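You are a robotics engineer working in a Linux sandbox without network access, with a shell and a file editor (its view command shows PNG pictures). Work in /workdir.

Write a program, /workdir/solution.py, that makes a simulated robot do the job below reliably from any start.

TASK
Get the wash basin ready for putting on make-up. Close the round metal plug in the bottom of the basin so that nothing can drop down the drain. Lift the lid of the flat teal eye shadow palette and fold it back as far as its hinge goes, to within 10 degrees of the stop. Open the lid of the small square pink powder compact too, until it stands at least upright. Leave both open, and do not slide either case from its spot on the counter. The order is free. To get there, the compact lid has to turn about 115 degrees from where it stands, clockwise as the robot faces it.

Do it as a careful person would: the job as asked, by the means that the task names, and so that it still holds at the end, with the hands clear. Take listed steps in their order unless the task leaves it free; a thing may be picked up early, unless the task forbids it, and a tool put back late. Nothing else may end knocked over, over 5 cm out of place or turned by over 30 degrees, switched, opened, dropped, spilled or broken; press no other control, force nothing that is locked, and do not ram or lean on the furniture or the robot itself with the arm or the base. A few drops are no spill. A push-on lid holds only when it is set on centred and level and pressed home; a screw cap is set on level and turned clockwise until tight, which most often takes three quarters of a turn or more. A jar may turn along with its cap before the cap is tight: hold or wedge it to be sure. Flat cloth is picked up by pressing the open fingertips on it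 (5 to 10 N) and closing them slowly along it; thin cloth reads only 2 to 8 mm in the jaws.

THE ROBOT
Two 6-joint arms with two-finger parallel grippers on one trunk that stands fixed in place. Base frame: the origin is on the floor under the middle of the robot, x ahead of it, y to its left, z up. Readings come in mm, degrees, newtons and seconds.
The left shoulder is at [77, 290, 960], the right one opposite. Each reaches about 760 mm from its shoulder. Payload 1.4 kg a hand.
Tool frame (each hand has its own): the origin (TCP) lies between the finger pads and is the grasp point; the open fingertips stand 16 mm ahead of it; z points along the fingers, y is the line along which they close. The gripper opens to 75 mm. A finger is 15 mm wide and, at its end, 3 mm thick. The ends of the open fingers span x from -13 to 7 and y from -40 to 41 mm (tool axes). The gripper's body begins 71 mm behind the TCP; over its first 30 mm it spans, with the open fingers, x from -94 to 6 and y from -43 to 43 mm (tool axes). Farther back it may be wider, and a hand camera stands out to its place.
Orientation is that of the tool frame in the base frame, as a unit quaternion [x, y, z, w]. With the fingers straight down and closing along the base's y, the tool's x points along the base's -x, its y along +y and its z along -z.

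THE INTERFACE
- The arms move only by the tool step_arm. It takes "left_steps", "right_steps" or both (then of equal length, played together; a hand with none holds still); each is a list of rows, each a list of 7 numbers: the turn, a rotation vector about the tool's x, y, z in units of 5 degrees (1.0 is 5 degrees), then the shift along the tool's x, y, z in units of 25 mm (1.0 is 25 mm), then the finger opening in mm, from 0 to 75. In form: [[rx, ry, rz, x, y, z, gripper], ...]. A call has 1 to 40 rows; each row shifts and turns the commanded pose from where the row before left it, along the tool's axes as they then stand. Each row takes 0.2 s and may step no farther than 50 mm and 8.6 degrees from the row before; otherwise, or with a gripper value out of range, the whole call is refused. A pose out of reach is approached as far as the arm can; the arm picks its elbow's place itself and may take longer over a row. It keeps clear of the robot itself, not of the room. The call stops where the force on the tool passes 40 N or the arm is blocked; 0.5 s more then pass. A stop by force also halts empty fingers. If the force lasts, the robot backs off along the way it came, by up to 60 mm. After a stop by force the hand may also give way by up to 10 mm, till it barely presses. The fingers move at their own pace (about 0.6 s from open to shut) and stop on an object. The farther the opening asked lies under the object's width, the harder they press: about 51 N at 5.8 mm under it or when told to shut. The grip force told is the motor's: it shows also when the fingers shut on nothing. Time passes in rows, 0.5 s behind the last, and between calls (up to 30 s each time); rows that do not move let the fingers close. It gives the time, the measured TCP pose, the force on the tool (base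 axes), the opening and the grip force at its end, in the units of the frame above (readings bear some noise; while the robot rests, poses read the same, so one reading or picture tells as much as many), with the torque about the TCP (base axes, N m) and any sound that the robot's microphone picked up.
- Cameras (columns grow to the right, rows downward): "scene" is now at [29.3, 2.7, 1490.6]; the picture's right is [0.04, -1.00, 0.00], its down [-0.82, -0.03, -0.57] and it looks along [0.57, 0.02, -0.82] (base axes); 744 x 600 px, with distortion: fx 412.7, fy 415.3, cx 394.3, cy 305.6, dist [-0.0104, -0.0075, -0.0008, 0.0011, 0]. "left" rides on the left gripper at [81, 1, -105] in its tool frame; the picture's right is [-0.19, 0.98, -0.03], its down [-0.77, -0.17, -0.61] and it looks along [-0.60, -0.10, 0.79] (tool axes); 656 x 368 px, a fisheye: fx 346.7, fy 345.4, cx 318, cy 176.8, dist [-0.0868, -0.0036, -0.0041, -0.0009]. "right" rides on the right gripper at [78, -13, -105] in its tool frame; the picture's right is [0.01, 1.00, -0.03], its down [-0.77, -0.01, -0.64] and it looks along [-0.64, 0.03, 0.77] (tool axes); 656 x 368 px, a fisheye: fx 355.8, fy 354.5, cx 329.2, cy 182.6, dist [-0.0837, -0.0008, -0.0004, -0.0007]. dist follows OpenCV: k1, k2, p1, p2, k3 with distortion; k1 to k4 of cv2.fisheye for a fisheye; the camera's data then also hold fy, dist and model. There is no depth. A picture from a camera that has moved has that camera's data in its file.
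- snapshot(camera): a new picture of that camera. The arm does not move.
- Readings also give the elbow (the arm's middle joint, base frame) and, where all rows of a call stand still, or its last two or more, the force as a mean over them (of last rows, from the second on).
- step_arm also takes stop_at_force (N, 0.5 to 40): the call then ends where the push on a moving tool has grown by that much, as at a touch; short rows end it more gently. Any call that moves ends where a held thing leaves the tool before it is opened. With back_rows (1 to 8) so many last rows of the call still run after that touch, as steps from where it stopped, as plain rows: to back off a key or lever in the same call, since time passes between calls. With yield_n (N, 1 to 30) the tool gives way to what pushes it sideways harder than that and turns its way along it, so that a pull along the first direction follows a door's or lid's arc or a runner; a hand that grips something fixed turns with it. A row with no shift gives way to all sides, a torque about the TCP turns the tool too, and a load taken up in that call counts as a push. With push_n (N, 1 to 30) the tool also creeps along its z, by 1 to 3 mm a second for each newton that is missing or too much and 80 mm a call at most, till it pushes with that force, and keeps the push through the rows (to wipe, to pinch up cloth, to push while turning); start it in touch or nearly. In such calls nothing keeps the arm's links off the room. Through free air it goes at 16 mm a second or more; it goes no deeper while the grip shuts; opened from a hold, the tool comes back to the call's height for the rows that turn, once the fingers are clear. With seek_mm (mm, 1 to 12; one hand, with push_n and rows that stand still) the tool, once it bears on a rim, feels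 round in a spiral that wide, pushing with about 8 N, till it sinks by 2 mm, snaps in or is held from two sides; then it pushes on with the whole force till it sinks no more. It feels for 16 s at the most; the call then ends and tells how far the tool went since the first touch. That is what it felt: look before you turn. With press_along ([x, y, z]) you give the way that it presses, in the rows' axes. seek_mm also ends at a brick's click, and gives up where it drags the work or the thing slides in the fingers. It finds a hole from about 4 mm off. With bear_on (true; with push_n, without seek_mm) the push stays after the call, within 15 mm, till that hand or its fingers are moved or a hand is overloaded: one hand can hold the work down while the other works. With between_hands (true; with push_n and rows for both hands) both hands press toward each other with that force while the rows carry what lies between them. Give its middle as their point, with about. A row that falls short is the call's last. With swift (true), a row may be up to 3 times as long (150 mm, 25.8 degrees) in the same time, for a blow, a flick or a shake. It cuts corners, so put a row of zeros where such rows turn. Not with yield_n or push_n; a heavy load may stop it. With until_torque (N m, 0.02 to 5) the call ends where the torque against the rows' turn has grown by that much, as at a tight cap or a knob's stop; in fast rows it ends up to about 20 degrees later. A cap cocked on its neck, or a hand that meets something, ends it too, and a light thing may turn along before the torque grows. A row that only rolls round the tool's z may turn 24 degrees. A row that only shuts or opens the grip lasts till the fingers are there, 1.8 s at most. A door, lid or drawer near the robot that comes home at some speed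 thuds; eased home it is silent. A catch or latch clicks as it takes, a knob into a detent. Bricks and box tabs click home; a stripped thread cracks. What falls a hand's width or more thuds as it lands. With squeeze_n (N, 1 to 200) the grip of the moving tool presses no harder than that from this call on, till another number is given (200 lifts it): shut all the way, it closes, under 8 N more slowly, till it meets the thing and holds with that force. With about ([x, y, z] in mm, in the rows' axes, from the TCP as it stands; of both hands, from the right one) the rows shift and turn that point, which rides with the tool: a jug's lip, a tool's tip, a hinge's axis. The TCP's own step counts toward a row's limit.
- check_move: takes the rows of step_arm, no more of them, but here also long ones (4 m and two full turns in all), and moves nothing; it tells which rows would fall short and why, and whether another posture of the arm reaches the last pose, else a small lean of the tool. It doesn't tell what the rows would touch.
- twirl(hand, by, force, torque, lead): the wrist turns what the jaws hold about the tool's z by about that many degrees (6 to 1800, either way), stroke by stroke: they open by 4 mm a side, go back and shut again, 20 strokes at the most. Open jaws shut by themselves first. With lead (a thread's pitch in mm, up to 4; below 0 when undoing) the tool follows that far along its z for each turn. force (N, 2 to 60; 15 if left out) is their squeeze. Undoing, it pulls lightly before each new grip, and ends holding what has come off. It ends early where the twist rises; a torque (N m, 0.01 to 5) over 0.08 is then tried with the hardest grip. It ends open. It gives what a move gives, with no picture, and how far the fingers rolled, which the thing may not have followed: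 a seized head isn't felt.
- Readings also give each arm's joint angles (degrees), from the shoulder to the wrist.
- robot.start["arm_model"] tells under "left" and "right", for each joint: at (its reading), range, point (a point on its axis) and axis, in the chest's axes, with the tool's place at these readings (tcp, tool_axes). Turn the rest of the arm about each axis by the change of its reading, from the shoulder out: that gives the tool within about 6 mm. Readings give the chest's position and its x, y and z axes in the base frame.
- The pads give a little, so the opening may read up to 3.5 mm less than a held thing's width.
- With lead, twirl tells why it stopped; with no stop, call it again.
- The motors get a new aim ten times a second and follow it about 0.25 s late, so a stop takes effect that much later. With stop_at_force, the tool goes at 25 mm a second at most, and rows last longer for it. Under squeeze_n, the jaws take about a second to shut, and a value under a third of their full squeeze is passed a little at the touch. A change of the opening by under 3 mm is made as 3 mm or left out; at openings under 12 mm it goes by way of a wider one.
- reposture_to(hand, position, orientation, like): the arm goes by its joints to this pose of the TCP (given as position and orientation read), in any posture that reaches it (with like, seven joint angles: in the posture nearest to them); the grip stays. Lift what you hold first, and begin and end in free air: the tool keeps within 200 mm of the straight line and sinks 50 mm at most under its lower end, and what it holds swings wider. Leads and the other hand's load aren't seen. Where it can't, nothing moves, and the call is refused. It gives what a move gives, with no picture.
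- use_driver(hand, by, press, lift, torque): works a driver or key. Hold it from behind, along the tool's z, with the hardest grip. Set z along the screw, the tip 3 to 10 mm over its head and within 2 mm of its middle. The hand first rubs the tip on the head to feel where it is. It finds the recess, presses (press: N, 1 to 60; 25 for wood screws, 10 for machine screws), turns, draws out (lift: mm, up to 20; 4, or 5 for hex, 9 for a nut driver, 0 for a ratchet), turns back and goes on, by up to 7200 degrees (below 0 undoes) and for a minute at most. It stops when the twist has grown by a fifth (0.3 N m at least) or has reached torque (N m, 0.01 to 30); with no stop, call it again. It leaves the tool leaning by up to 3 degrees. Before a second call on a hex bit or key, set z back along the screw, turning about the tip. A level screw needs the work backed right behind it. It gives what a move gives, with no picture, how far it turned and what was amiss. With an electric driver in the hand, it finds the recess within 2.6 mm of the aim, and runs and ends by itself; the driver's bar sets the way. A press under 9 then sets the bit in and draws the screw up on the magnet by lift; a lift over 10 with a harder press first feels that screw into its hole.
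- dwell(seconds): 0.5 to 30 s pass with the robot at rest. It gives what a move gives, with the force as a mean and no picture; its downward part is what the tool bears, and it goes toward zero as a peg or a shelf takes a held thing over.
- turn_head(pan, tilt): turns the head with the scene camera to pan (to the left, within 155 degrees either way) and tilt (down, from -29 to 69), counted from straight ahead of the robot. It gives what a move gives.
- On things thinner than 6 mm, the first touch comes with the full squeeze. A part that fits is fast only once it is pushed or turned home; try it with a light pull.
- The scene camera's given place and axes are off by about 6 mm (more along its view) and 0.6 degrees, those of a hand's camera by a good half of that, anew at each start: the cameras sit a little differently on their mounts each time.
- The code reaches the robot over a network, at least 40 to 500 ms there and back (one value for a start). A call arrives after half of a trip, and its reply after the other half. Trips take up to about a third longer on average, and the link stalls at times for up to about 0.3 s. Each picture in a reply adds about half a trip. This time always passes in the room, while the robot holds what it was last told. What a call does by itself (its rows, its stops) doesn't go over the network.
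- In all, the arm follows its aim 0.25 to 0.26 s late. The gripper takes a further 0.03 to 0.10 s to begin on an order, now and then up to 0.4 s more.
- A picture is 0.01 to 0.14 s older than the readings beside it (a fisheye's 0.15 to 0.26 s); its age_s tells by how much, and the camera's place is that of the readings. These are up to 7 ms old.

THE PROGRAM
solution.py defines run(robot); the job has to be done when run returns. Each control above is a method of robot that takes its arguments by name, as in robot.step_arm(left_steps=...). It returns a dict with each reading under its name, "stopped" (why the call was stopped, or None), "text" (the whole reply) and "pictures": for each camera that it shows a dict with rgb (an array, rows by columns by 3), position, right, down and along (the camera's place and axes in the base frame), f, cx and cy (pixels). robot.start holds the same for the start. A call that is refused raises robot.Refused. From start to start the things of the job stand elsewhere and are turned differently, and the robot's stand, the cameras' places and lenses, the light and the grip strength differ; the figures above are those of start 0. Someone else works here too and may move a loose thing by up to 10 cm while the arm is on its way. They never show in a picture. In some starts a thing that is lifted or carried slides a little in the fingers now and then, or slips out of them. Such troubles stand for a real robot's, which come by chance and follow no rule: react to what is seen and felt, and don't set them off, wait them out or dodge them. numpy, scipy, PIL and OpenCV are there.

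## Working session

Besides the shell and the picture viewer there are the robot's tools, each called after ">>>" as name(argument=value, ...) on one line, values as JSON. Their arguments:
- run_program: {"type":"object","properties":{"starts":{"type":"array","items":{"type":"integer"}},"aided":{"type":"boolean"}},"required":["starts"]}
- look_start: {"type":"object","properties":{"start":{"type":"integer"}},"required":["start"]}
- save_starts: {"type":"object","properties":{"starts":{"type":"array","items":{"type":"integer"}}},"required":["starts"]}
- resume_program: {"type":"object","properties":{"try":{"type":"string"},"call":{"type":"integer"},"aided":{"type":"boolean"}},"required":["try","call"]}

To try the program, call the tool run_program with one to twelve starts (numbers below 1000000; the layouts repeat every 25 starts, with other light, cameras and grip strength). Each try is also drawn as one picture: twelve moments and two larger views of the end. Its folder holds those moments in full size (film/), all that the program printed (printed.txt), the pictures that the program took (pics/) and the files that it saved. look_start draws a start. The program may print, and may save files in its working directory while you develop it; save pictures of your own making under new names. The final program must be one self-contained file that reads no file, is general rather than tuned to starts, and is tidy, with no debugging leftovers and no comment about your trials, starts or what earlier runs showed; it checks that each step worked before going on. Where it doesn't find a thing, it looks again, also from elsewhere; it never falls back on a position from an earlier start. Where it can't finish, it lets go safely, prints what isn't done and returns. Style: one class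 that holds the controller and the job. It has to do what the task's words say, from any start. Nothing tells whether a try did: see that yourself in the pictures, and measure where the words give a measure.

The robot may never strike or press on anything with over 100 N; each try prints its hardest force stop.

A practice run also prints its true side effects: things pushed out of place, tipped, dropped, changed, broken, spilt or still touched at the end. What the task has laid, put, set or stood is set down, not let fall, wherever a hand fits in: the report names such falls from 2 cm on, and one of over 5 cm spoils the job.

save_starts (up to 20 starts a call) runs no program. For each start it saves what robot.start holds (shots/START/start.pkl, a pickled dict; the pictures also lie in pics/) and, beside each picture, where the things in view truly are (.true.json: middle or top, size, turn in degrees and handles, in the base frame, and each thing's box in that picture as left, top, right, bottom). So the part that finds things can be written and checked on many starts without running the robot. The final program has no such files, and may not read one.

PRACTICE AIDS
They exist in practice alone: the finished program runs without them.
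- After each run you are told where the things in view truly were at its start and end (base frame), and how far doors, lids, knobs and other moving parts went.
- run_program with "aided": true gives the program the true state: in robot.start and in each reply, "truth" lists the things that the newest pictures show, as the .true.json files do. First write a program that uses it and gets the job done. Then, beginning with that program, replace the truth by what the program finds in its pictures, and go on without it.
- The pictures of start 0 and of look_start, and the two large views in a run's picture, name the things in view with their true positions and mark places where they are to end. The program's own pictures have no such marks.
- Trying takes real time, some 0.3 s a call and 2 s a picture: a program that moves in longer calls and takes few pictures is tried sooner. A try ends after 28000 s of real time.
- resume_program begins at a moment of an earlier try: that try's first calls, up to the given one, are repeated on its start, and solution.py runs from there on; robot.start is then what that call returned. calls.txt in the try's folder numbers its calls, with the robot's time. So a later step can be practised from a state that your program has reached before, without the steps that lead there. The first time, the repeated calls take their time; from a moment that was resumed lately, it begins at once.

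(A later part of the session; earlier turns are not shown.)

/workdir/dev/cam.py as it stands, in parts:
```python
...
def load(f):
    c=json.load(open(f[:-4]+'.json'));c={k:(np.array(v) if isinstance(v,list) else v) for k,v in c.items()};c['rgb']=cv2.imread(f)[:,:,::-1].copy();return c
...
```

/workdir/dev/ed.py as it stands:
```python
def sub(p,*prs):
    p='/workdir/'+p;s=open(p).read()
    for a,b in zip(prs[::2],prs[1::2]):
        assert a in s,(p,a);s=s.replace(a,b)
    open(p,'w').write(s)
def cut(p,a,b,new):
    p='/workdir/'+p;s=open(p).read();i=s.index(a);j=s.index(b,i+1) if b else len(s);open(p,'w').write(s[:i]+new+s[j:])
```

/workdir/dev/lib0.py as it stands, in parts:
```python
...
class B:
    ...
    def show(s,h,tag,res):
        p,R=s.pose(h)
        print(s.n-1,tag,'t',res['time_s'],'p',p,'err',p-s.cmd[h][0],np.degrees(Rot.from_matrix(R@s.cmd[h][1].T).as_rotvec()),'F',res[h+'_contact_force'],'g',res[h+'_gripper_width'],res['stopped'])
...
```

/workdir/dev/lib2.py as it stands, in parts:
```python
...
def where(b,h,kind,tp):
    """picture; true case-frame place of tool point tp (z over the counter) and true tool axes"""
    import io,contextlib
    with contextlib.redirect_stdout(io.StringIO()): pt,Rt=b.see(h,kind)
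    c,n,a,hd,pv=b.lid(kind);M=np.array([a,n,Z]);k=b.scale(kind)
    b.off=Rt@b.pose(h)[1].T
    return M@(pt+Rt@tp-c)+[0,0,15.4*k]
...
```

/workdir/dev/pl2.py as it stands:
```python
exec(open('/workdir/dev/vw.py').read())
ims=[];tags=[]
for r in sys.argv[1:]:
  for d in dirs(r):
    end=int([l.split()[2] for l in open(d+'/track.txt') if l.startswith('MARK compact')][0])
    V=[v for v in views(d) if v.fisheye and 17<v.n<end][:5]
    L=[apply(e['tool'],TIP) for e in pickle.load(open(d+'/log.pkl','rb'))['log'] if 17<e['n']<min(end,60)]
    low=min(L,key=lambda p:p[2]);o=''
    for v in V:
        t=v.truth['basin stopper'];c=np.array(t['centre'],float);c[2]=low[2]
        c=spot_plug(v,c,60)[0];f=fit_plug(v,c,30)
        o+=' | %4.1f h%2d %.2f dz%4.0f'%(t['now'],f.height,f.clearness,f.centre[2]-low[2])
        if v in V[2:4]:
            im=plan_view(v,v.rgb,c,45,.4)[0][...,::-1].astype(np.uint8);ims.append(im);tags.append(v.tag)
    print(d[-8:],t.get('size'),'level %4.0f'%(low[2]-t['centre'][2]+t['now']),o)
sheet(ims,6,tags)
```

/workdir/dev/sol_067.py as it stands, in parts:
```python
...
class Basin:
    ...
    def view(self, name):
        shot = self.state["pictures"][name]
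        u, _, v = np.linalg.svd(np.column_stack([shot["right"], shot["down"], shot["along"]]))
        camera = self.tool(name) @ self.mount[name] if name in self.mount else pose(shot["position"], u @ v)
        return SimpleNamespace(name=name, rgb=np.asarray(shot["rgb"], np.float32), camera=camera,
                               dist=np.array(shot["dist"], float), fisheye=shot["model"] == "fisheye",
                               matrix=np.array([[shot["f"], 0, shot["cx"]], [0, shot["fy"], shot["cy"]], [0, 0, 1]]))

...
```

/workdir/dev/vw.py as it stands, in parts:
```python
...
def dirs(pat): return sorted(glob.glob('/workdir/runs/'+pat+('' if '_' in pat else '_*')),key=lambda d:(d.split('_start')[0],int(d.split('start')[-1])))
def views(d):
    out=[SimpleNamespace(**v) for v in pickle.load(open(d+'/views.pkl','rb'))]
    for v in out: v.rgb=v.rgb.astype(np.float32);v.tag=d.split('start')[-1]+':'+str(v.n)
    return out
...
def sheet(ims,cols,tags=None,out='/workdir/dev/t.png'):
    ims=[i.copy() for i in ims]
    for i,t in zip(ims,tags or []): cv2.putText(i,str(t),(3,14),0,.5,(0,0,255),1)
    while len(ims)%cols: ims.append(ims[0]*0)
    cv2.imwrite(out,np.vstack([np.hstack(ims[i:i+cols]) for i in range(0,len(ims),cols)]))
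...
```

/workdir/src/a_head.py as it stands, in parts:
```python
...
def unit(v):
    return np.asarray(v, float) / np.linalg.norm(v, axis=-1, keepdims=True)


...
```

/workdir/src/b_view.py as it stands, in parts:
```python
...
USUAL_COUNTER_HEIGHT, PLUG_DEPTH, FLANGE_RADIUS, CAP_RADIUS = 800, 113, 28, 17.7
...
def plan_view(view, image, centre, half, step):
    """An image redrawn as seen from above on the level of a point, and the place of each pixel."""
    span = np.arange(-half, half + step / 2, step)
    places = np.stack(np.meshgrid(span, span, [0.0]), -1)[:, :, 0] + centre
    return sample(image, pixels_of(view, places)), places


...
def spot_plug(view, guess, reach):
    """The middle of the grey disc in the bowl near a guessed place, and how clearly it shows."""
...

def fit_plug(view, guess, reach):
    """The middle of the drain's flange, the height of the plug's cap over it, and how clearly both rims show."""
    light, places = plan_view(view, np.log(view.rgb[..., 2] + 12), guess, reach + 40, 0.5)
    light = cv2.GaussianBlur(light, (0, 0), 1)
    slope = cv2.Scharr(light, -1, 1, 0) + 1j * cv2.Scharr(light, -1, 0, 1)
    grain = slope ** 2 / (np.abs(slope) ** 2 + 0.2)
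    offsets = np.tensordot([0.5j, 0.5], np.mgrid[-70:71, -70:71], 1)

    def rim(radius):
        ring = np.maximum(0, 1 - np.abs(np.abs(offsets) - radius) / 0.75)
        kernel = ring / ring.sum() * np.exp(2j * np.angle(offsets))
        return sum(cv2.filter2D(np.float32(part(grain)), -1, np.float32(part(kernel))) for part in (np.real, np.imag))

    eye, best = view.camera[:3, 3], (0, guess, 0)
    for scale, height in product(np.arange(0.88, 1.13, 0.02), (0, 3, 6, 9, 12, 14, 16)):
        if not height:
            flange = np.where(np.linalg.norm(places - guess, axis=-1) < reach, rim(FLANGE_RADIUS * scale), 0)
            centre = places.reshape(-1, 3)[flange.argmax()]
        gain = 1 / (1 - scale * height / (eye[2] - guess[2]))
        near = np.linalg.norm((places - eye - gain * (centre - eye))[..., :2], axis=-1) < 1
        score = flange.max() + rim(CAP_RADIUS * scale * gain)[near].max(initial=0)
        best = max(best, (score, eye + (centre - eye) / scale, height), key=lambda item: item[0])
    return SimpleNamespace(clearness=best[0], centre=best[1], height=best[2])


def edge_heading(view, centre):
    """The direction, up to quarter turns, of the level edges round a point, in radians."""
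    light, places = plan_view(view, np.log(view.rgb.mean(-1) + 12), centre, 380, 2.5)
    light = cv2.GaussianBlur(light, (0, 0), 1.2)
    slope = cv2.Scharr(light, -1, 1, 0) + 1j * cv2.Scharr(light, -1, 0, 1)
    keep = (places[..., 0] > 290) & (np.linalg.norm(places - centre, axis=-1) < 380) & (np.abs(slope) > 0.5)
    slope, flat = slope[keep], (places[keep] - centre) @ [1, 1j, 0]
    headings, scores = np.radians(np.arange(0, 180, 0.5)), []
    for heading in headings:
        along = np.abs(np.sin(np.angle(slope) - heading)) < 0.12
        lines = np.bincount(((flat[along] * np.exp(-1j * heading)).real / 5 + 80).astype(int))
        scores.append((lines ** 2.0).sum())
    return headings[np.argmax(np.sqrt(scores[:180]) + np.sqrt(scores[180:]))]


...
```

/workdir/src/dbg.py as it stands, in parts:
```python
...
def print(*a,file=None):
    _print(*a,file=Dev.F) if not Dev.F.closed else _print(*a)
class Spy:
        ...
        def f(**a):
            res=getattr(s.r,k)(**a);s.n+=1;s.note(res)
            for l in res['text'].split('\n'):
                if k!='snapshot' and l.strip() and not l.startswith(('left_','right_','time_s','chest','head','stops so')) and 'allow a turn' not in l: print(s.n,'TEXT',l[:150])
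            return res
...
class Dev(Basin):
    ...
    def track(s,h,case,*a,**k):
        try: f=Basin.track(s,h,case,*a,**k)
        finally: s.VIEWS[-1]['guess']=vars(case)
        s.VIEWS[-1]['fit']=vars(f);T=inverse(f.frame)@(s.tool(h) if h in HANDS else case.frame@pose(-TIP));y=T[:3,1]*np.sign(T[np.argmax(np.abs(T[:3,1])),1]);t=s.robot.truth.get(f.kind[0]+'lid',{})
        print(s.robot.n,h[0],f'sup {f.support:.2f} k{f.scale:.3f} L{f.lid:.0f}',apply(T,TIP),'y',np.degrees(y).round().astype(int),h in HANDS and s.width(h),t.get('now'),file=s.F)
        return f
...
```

View /workdir/dev/t.png

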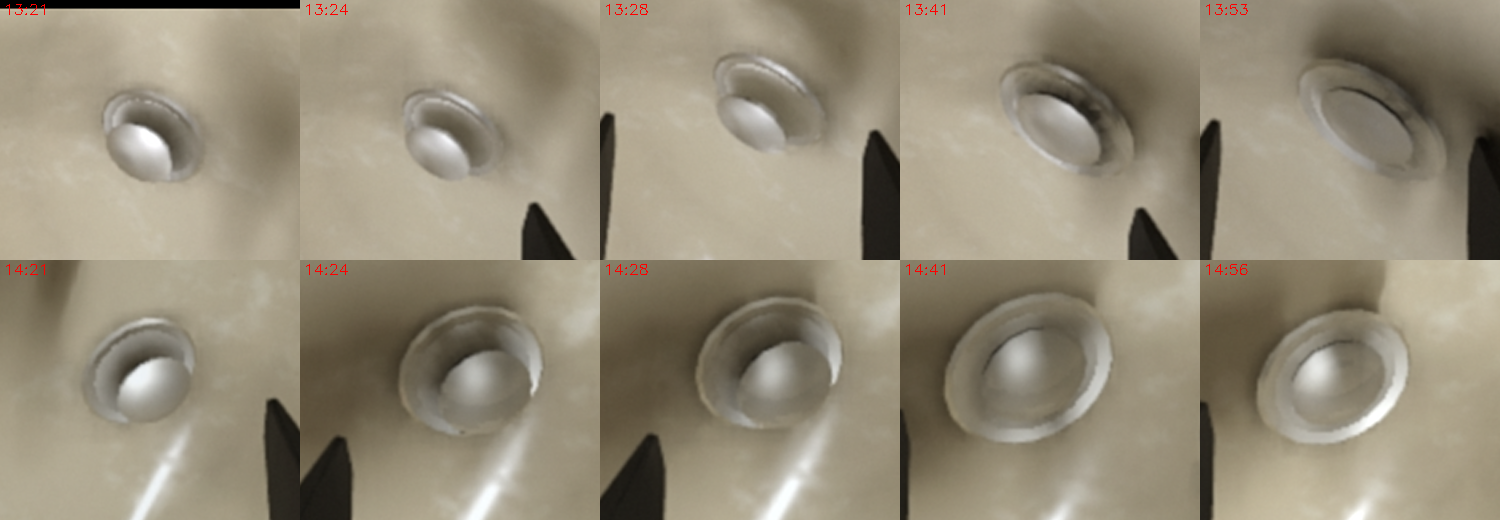

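```bash
cd /workdir && sed -i 's/if v in V\[2:4\]:/if v.n in [w.n for w in V[2:4]]:/' dev/pl2.py && python dev/pl2.py 069 070
```

```text
9_start0 None level    2  | 14.0 h14 1.30 dz   8 | 14.0 h14 1.21 dz   6 | 14.0 h12 0.25 dz -18 |  0.0 h 0 1.23 dz  10
9_start2 None level   10  | 14.0 h12 1.30 dz   9 | 14.0 h12 1.25 dz   7 | 14.0 h 6 1.32 dz  14 |  0.0 h 0 1.29 dz   3
9_start4 None level    6  | 14.0 h14 1.50 dz   9 | 14.0 h12 1.51 dz   7 | 14.0 h12 1.48 dz   6 | -0.0 h 3 1.37 dz  10
9_start6 None level   -1  | 14.0 h12 1.39 dz  10 | 14.0 h12 1.42 dz   8 | 14.0 h12 1.20 dz  13 |  0.0 h 0 1.30 dz  11
9_start7 None level    7  | 14.0 h14 1.28 dz  13 | 14.0 h16 1.32 dz   4 | 14.0 h16 1.31 dz   3 |  0.0 h 0 1.52 dz   0
_start10 None level   -7  | 14.0 h14 1.18 dz   4 | 14.0 h 9 1.01 dz   9 | 14.0 h16 1.09 dz  -6 | -0.0 h 3 1.19 dz  -5
0_start0 None level    2  | 14.0 h14 1.14 dz  15 | 14.0 h16 1.23 dz   6 | 14.0 h16 1.32 dz   5 |  0.0 h 9 1.23 dz  -3 |  0.0 h 9 1.28 dz  -3
_start10 None level   -7  | 14.0 h12 1.31 dz   4 | 14.0 h 9 1.01 dz   6 | 14.0 h16 1.17 dz  -6 |  0.0 h 3 1.20 dz  -5
_start12 None level   -4  | 14.0 h14 1.40 dz  -5 | 14.0 h14 1.24 dz  -4 | 14.0 h16 1.22 dz  -3 | -0.0 h 3 1.56 dz  -3
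_start13 None level   -9  | 14.0 h12 1.26 dz   0 | 14.0 h 9 1.10 dz -15 | 14.0 h16 0.98 dz -12 |  2.9 h 9 1.14 dz -17 |  0.0 h 6 1.04 dz -12
_start14 None level   20  | 14.0 h 3 1.20 dz -26 | 14.0 h16 1.23 dz   7 | 14.0 h14 1.26 dz   3 | -0.0 h 3 1.22 dz  15 |  0.0 h 6 1.36 dz   0
_start15 None level   -6  | 14.0 h12 1.30 dz   0 | 14.0 h16 1.03 dz   3 | 14.0 h16 1.20 dz  -3 |  0.0 h 3 1.28 dz  -3
```

View /workdir/dev/t.png

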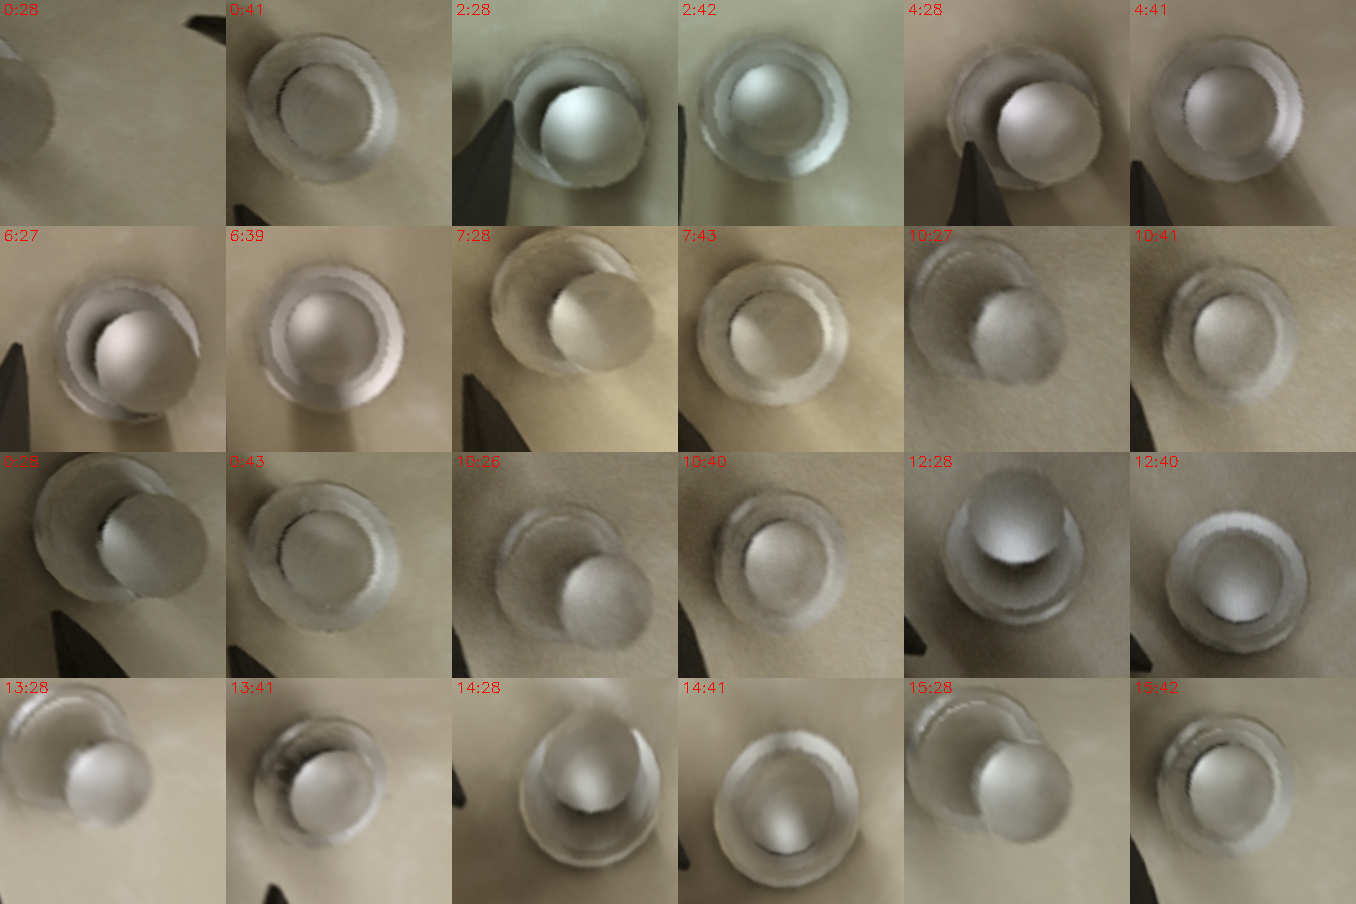

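```bash
cd /workdir && python - <<'P'
exec(open('dev/ed.py').read())
cut('src/b_view.py','def fit_plug','def edge_heading','''def fit_plug(view, guess, reach):
    """The middle of the drain's flange, the height of the plug's cap over it, and how clearly the cap's rim shows."""
    light, places = plan_view(view, np.log(view.rgb[..., 2] + 12), guess, reach + 40, 0.5)
    light = cv2.GaussianBlur(light, (0, 0), 1)
    slope = cv2.Scharr(light, -1, 1, 0) + 1j * cv2.Scharr(light, -1, 0, 1)
    grain = slope ** 2 / (np.abs(slope) ** 2 + 0.2)
    offsets = np.tensordot([0.5j, 0.5], np.mgrid[-70:71, -70:71], 1)

    def rim(radius):
        ring = np.maximum(0, 1 - np.abs(np.abs(offsets) - radius) / 0.75)
        kernel = ring / ring.sum() * np.exp(2j * np.angle(offsets))
        return sum(cv2.filter2D(np.float32(part(grain)), -1, np.float32(part(kernel))) for part in (np.real, np.imag))

    flange = sum(np.maximum(0, rim(radius)) ** 3 for radius in np.arange(22, 32.1, 0.5))
    centre = places.reshape(-1, 3)[np.where(np.linalg.norm(places - guess, axis=-1) < reach, flange, 0).argmax()]
    sight = centre - view.camera[:3, 3]
    beyond = (places - centre) @ [1, 1j, 0] / (sight @ [1, 1j, 0])
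    heights = -sight[2] * beyond.real / (1 + np.abs(beyond.real))
    possible = (np.abs(beyond.imag) * np.hypot(*sight[:2]) < 1.5) & (np.abs(heights - 8) < 11)
    cap = np.where(possible, np.max([rim(radius) for radius in np.arange(15.5, 22.1, 0.5)], axis=0), 0)
    return SimpleNamespace(clearness=cap.max(), centre=centre, height=heights.ravel()[cap.argmax()])


''')
sub('dev/pl2.py',"' | %4.1f h%2d %.2f dz%4.0f'%(t['now'],f.height,f.clearness,f.centre[2]-low[2])","' | %4.1f h%4.1f %.2f'%(t['now'],f.height,f.clearness)","fit_plug(v,c,30)","fit_plug(v,c,40)")
P
python dev/pl2.py 069 070
```

```text
9_start0 None level    2  | 14.0 h11.0 0.63 | 14.0 h10.0 0.56 | 14.0 h-2.8 0.42 |  0.0 h 6.7 0.76
9_start2 None level   10  | 14.0 h13.3 0.70 | 14.0 h12.2 0.63 | 14.0 h-1.8 0.65 |  0.0 h 1.4 0.64
9_start4 None level    6  | 14.0 h14.3 0.78 | 14.0 h13.9 0.84 | 14.0 h 3.1 0.90 | -0.0 h 2.3 0.67
9_start6 None level   -1  | 14.0 h13.5 0.78 | 14.0 h 5.0 0.67 | 14.0 h 3.2 0.59 |  0.0 h 1.7 0.67
9_start7 None level    7  | 14.0 h 7.7 0.72 | 14.0 h15.6 0.76 | 14.0 h16.3 0.76 |  0.0 h 1.8 0.78
_start10 None level   -7  | 14.0 h12.4 0.69 | 14.0 h 7.6 0.69 | 14.0 h-2.7 0.37 | -0.0 h 5.0 0.60
0_start0 None level    2  | 14.0 h16.9 0.63 | 14.0 h 3.8 0.76 | 14.0 h16.2 0.75 |  0.0 h 6.7 0.78 |  0.0 h 8.0 0.80
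_start10 None level   -7  | 14.0 h 5.8 0.75 | 14.0 h 7.4 0.69 | 14.0 h15.4 0.69 |  0.0 h 5.4 0.61
_start12 None level   -4  | 14.0 h14.1 0.74 | 14.0 h14.9 0.72 | 14.0 h15.0 0.68 | -0.0 h 2.7 0.78
_start13 None level   -9  | 14.0 h 7.4 0.72 | 14.0 h 6.0 0.70 | 14.0 h14.2 0.60 |  2.9 h 6.4 0.66 |  0.0 h 6.1 0.54
_start14 None level   20  | 14.0 h 2.4 0.64 | 14.0 h13.2 0.64 | 14.0 h12.7 0.64 | -0.0 h 3.6 0.57 |  0.0 h 1.9 0.68
_start15 None level   -6  | 14.0 h 6.5 0.78 | 14.0 h13.0 0.73 | 14.0 h15.6 0.73 |  0.0 h 4.8 0.67
```

```bash
cd /workdir && python - <<'P'
exec(open('dev/ed.py').read())
cut('src/b_view.py','def fit_plug','def edge_heading','''def fit_plug(view, guess, reach):
    """The middle and the seeming size of the drain's flange, the height of the plug's cap, and how clearly both rims show."""
    light, places = plan_view(view, np.log(view.rgb[..., 2] + 12), guess, reach + 40, 0.5)
    light = cv2.GaussianBlur(light, (0, 0), 1)
    slope = cv2.Scharr(light, -1, 1, 0) + 1j * cv2.Scharr(light, -1, 0, 1)
    grain = slope ** 2 / (np.abs(slope) ** 2 + 0.2)
    eye, offsets = view.camera[:3, 3], np.tensordot([0.5j, 0.5], np.mgrid[-76:77, -76:77], 1)
    ahead, radial = offsets / (unit((guess - eye)[:2]) @ [1, 1j]), np.exp(2j * np.angle(offsets))

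    def rim(radius, stretch):
        ring = np.maximum(0, 1 - np.abs(np.hypot(ahead.real / stretch, ahead.imag) - radius) / 0.75)
        return sum(cv2.filter2D(np.float32(part(grain)), -1, np.float32(part(ring / ring.sum() * radial)))
                   for part in (np.real, np.imag))

    best = SimpleNamespace(clearness=-np.inf)
    for scale, stretch in product(np.arange(0.88, 1.13, 0.03), (0.92, 0.96, 1, 1.04, 1.08)):
        flange = np.where(np.linalg.norm(places - guess, axis=-1) < reach, rim(FLANGE_RADIUS * scale, stretch), 0)
        centre = places.reshape(-1, 3)[flange.argmax()]
        for height in range(0, 17, 2):
            gain = 1 / (1 - scale * height / (eye[2] - guess[2]))
            near = np.linalg.norm((places - eye - gain * (centre - eye))[..., :2], axis=-1) < 1
            clearness = flange.max() + rim(CAP_RADIUS * scale * gain, stretch)[near].max(initial=0)
            if clearness > best.clearness:
                best = SimpleNamespace(clearness=clearness, centre=centre, scale=scale, height=height)
    return best


''')
sub('dev/pl2.py',"' | %4.1f h%4.1f %.2f'%(t['now'],f.height,f.clearness)","' | %4.1f h%2d %.2f k%.2f'%(t['now'],f.height,f.clearness,f.scale)")
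P
time python dev/pl2.py 069 070
```

```text
9_start0 None level    2  | 14.0 h14 1.29 k1.03 | 14.0 h14 1.33 k1.03 | 14.0 h 0 0.60 k0.88 |  0.0 h 0 1.28 k1.03
9_start2 None level   10  | 14.0 h14 1.38 k1.00 | 14.0 h12 1.29 k1.03 | 14.0 h 6 1.36 k1.06 |  0.0 h 0 1.30 k1.03
9_start4 None level    6  | 14.0 h14 1.51 k1.03 | 14.0 h12 1.51 k1.03 | 14.0 h12 1.53 k1.03 | -0.0 h 2 1.39 k1.06
9_start6 None level   -1  | 14.0 h12 1.39 k1.06 | 14.0 h10 1.43 k1.06 | 14.0 h14 1.20 k1.06 |  0.0 h 0 1.32 k1.06
9_start7 None level    7  | 14.0 h12 1.30 k1.03 | 14.0 h16 1.28 k1.03 | 14.0 h14 1.32 k1.03 |  0.0 h 2 1.62 k1.00
_start10 None level   -7  | 14.0 h12 1.23 k0.97 | 14.0 h 8 1.10 k1.06 | 14.0 h16 1.12 k1.00 | -0.0 h 2 1.23 k0.97
0_start0 None level    2  | 14.0 h10 1.23 k1.03 | 14.0 h16 1.26 k1.00 | 14.0 h16 1.37 k1.03 |  0.0 h 6 1.26 k1.00 |  0.0 h 8 1.30 k0.97
_start10 None level   -7  | 14.0 h14 1.28 k1.00 | 14.0 h 8 1.08 k0.91 | 14.0 h16 1.15 k0.97 |  0.0 h 2 1.23 k1.00
_start12 None level   -4  | 14.0 h14 1.41 k0.97 | 14.0 h14 1.26 k0.97 | 14.0 h 4 1.21 k1.00 | -0.0 h 2 1.57 k1.00
_start13 None level   -9  | 14.0 h12 1.26 k1.00 | 14.0 h 8 1.13 k0.91 | 14.0 h16 1.00 k0.94 |  2.9 h 6 1.16 k0.91 |  0.0 h 6 1.15 k0.94
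_start14 None level   20  | 14.0 h 4 1.20 k0.88 | 14.0 h14 1.29 k1.03 | 14.0 h14 1.35 k1.00 | -0.0 h 4 1.43 k1.03 |  0.0 h 2 1.50 k1.03
_start15 None level   -6  | 14.0 h12 1.34 k0.97 | 14.0 h16 1.11 k1.03 | 14.0 h16 1.22 k1.00 |  0.0 h 2 1.29 k0.97
real	4m40.293s
user	4m41.445s
sys	0m2.336s
```

```bash
cd /workdir && cat > dev/pl3.py <<'P'
exec(open('/workdir/dev/vw.py').read())
def sinking(before, after, centre):
    """How far the plug's cap, which the first view shows at this point, has gone down between two views."""
    def cap(view, drop):
        patch, places = plan_view(view, np.log(cv2.GaussianBlur(view.rgb[..., 2], (0, 0), 0.6) + 12), centre - drop * Z, 16, 1)
        return patch[np.linalg.norm((places - centre)[..., :2], axis=-1) < R]

    c=[np.corrcoef(cap(before, 0), cap(after, drop))[0, 1] for drop in np.arange(-3, 20, 0.5)]
    return np.arange(-3, 20, 0.5)[np.argmax(c)],max(c),c[6]
ims=[];tags=[]
for r in sys.argv[1:]:
  for d in dirs(r):
    V=[v for v in views(d) if not v.fisheye]
    a=[v for v in V if v.truth['basin stopper']['now']>10];b=[v for v in V if v.truth['basin stopper']['now']<10]
    if not a or not b: continue
    a=a[-1];b=b[0];t=np.array(a.truth['basin stopper']['centre'],float)
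    c=spot_plug(a,t-16*Z,60)[0];o=''
    for R in (10,13,16): o+=' | %4.1f %.2f %.2f'%sinking(a,b,c)
    print(d[-10:],np.abs(a.camera-b.camera).max().round(2),o)
    for v in (a,b): ims.append(plan_view(v,v.rgb,c,45,.6)[0][...,::-1].astype(np.uint8));tags.append(v.tag)
sheet(ims,10,tags)
P
python dev/pl3.py 067 069 070
```

```text
067_start1 0.0  | 15.5 0.93 -0.59 | 17.0 0.91 -0.53 | 18.5 0.88 -0.37
067_start8 0.0  | 18.5 0.90 -0.33 | 19.5 0.91 -0.32 | 19.5 0.88 -0.27
067_start9 0.0  | 19.5 0.89 -0.61 | 19.5 0.90 -0.47 | 19.5 0.86 -0.29
069_start0 0.0  | 18.5 0.91 -0.14 | 19.5 0.88 -0.28 | 19.5 0.83 -0.36
069_start2 0.0  | 13.0 0.98 -0.65 | 14.0 0.97 -0.61 | 14.0 0.96 -0.48
069_start4 0.0  | 17.0 0.89 -0.56 | 18.5 0.90 -0.46 | 19.5 0.89 -0.29
069_start6 0.0  | 16.5 0.93 -0.69 | 17.5 0.94 -0.57 | 18.0 0.93 -0.36
069_start7 0.0  | 19.5 0.84 -0.60 | 19.5 0.86 -0.44 | 19.5 0.84 -0.25
69_start10 0.0  | 16.5 0.84 -0.57 | 18.5 0.87 -0.50 | 19.0 0.84 -0.36
070_start0 0.0  | 19.0 0.92 -0.14 | 19.5 0.88 -0.28 | 19.5 0.83 -0.37
70_start10 0.1  | 16.0 0.85 -0.58 | 18.5 0.87 -0.51 | 19.0 0.85 -0.36
70_start12 0.0  | 16.5 0.89 -0.55 | 17.0 0.91 -0.49 | 18.0 0.89 -0.35
70_start13 0.0  | 16.5 0.81 -0.26 | 19.5 0.83 -0.32 | 19.5 0.84 -0.23
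70_start14 0.0  | 16.5 0.89 -0.56 | 18.0 0.90 -0.46 | 19.5 0.85 -0.30
70_start15 0.1  | 15.5 0.95 -0.63 | 16.5 0.93 -0.38 | 17.5 0.90 -0.19
```

View /workdir/dev/t.png

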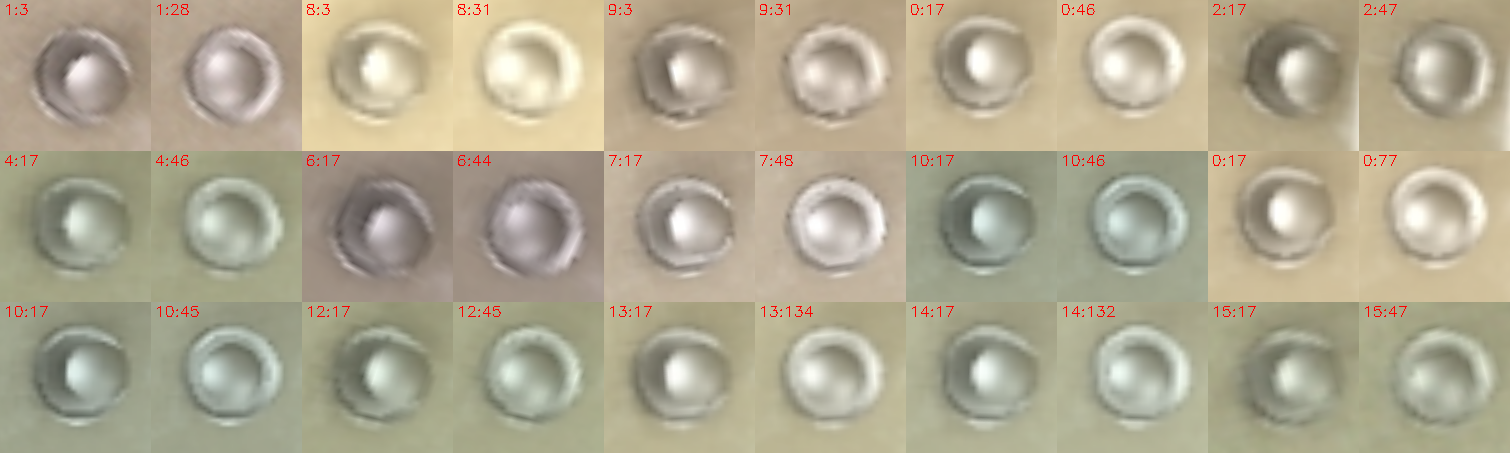

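```bash
cd /workdir && sed -i 's/%sinking(a,b,c)/%sinking(a,b,c+14*Z)/' dev/pl3.py && python dev/pl3.py 067 069 070
```

```text
067_start1 0.0  | 15.0 0.98 0.64 | 15.0 0.95 0.61 | 15.5 0.90 0.33
067_start8 0.0  | 17.5 0.93 0.46 | 17.0 0.89 0.21 | 16.0 0.87 0.03
067_start9 0.0  | 17.0 0.97 0.50 | 17.0 0.95 0.45 | 17.5 0.90 0.26
069_start0 0.0  | 17.5 0.88 0.08 | 17.0 0.84 0.09 | 15.5 0.84 0.03
069_start2 0.0  | 14.0 0.98 0.74 | 13.5 0.98 0.45 | 14.0 0.97 0.05
069_start4 0.0  | 16.0 0.99 0.61 | 15.5 0.97 0.59 | 15.5 0.94 0.40
069_start6 0.0  | 15.5 0.99 0.69 | 15.5 0.98 0.64 | 15.5 0.95 0.38
069_start7 0.0  | 15.0 0.99 0.60 | 15.5 0.97 0.64 | 16.5 0.92 0.42
69_start10 0.0  | 14.5 0.97 0.59 | 14.0 0.95 0.59 | 14.0 0.92 0.36
070_start0 0.0  | 17.5 0.88 0.07 | 17.0 0.84 0.09 | 16.0 0.83 0.03
70_start10 0.1  | 14.5 0.97 0.60 | 14.0 0.95 0.59 | 14.0 0.92 0.35
70_start12 0.0  | 15.0 0.98 0.67 | 14.5 0.97 0.52 | 14.0 0.96 0.25
70_start13 0.0  | 16.5 0.98 0.56 | 16.0 0.95 0.40 | 15.0 0.92 0.17
70_start14 0.0  | 15.0 0.98 0.41 | 15.5 0.96 0.49 | 16.0 0.92 0.37
70_start15 0.1  | 15.0 0.99 0.74 | 15.0 0.98 0.66 | 15.5 0.94 0.38
```

```bash
cd /workdir && cat > dev/ms.py <<'P'
# ms.py RUN... : what preceded each retry
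import sys,glob,pickle
for r in sys.argv[1:]:
  for d in sorted(glob.glob('/workdir/runs/'+r+('' if '_' in r else '*'))):
    T=open(d+'/track.txt').read().split('\n');L=pickle.load(open(d+'/log.pkl','rb'))['log']
    for i,l in enumerate(T):
        if l.startswith('Trying again') and 'plug' not in l:
            P=[x for x in T[:i] if ' sup ' in x][-2:];n=int(P[-1].split()[0])
            print(d[-11:],l[12:],'|',[x for x in ['TAKE']+T[:i] if x.startswith('TAKE')][-1][5:])
            for p in P[-1-('slip' in l):]: print('     ',p)
            if 'missed' in l: print('      widths',[(e['h'][0],e['g']) for e in L if n<e['n']<=n+2])
P
python dev/ms.py 069_start2 069_start6 069_start7 070_start10 070_start13 070_start15
```

```text
/069_start6 : opening the palette, as the case doesn't come off the counter. | palette left [36.  -0.9 12.1] [ 64.3  10.7 -75.9] score -13
      190 l sup 0.51 k1.004 L0 [28.6 -0.9 13.6] y [-1 56 10] 69.7 -0.0
070_start10 , as the right hand has missed the palette. | palette right [17.  -0.1  5.8] [55.9  2.2 82.9] score 25
      293 r sup 0.77 k0.977 L0 [12.8 -0.1  6.5] y [ 2 57  0] 74.9 -0.0
      widths [('r', 71.4), ('r', 74.9)]
070_start10 , as the palette has slipped from a hand. | palette left [-22.   -0.1  14. ] [ 55.9   2.9 -82.9] score 29
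      359 l sup 0.88 k0.977 L0 [-24.6   3.6  13.2] y [ 1 57  2] 74.9 0.1
      362 l sup 0.83 k0.977 L0 [-24.9   0.5  13.3] y [ 1 57  2] 67.6 0.1
070_start10 , as the lid doesn't stand as expected. | palette left [-51.4 -12.7  55.8] [ 86.6 -25.  -43.3] score 20
      371 l sup 0.99 k0.977 L3 [-93.3  -2.6  82.9] y [ -4  49 -29] 74.9 3.2
070_start13 , as the compact has slipped from a hand. | compact right [ 0.   2.1 13.7] [-55.9  -2.9 -82.9] score 31
      193 r sup 0.94 k0.969 L0 [ 2.9 -1.  13.8] y [ 0 57 -2] 75.0 -0.0
      196 r sup 0.92 k0.969 L0 [ 2.7  1.6 13.6] y [ 0 57 -3] 55.9 0.0
070_start13 , as the right camera has lost the compact. | compact right [  0.  -12.4  43.1] [  0.  -50.  -86.6] score 20
      203 l sup 0.90 k0.969 L57 [20.8  0.4  1.9] y [ 0 57  2] 53.1 51.6
070_start13 , as the lid doesn't stand as expected. | compact right [  0.  -12.4  43.1] [  0.  -50.  -86.6] score 25
      212 r sup 0.73 k0.969 L28 [  7.3 -30.6 149.8] y [ -3  56 -10] 75.0 51.5
070_start13 , as the lid doesn't stand as expected. | compact right [ 0.  -2.5 27.1] [-55.9  36.7 -74.3] score 34
      219 r sup 0.97 k0.969 L52 [ 92.7 -48.4  64.8] y [-4 49 29] 75.0 51.4
070_start13 , as the palette has slipped from a hand. | palette left [-22.   -0.1  15. ] [ 55.9   2.9 -82.9] score 26
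      412 l sup 0.74 k1.027 L0 [-22.9   1.1  13.9] y [ 1 57  2] 75.0 -0.0
      415 l sup 0.70 k1.027 L0 [-23.1   0.6  14. ] y [ 1 57  2] 70.8 0.0
070_start13 , as the lid doesn't stand as expected. | palette left [  0.  -14.9  56. ] [ 34.2 -47.  -81.4] score 20
      424 l sup 0.89 k1.027 L7 [-43.4  12.6 117. ] y [ -5  52 -23] 75.0 -0.0
070_start15 , as the right hand has missed the palette. | palette right [-17.   -0.1   7.2] [29.2  2.5 95.6] score 34
      220 r sup 0.96 k0.971 L0 [-15.5  -0.4   7.5] y [ 0 57 -1] 75.0 -0.0
      widths [('r', 71.0), ('r', 75.0)]
```

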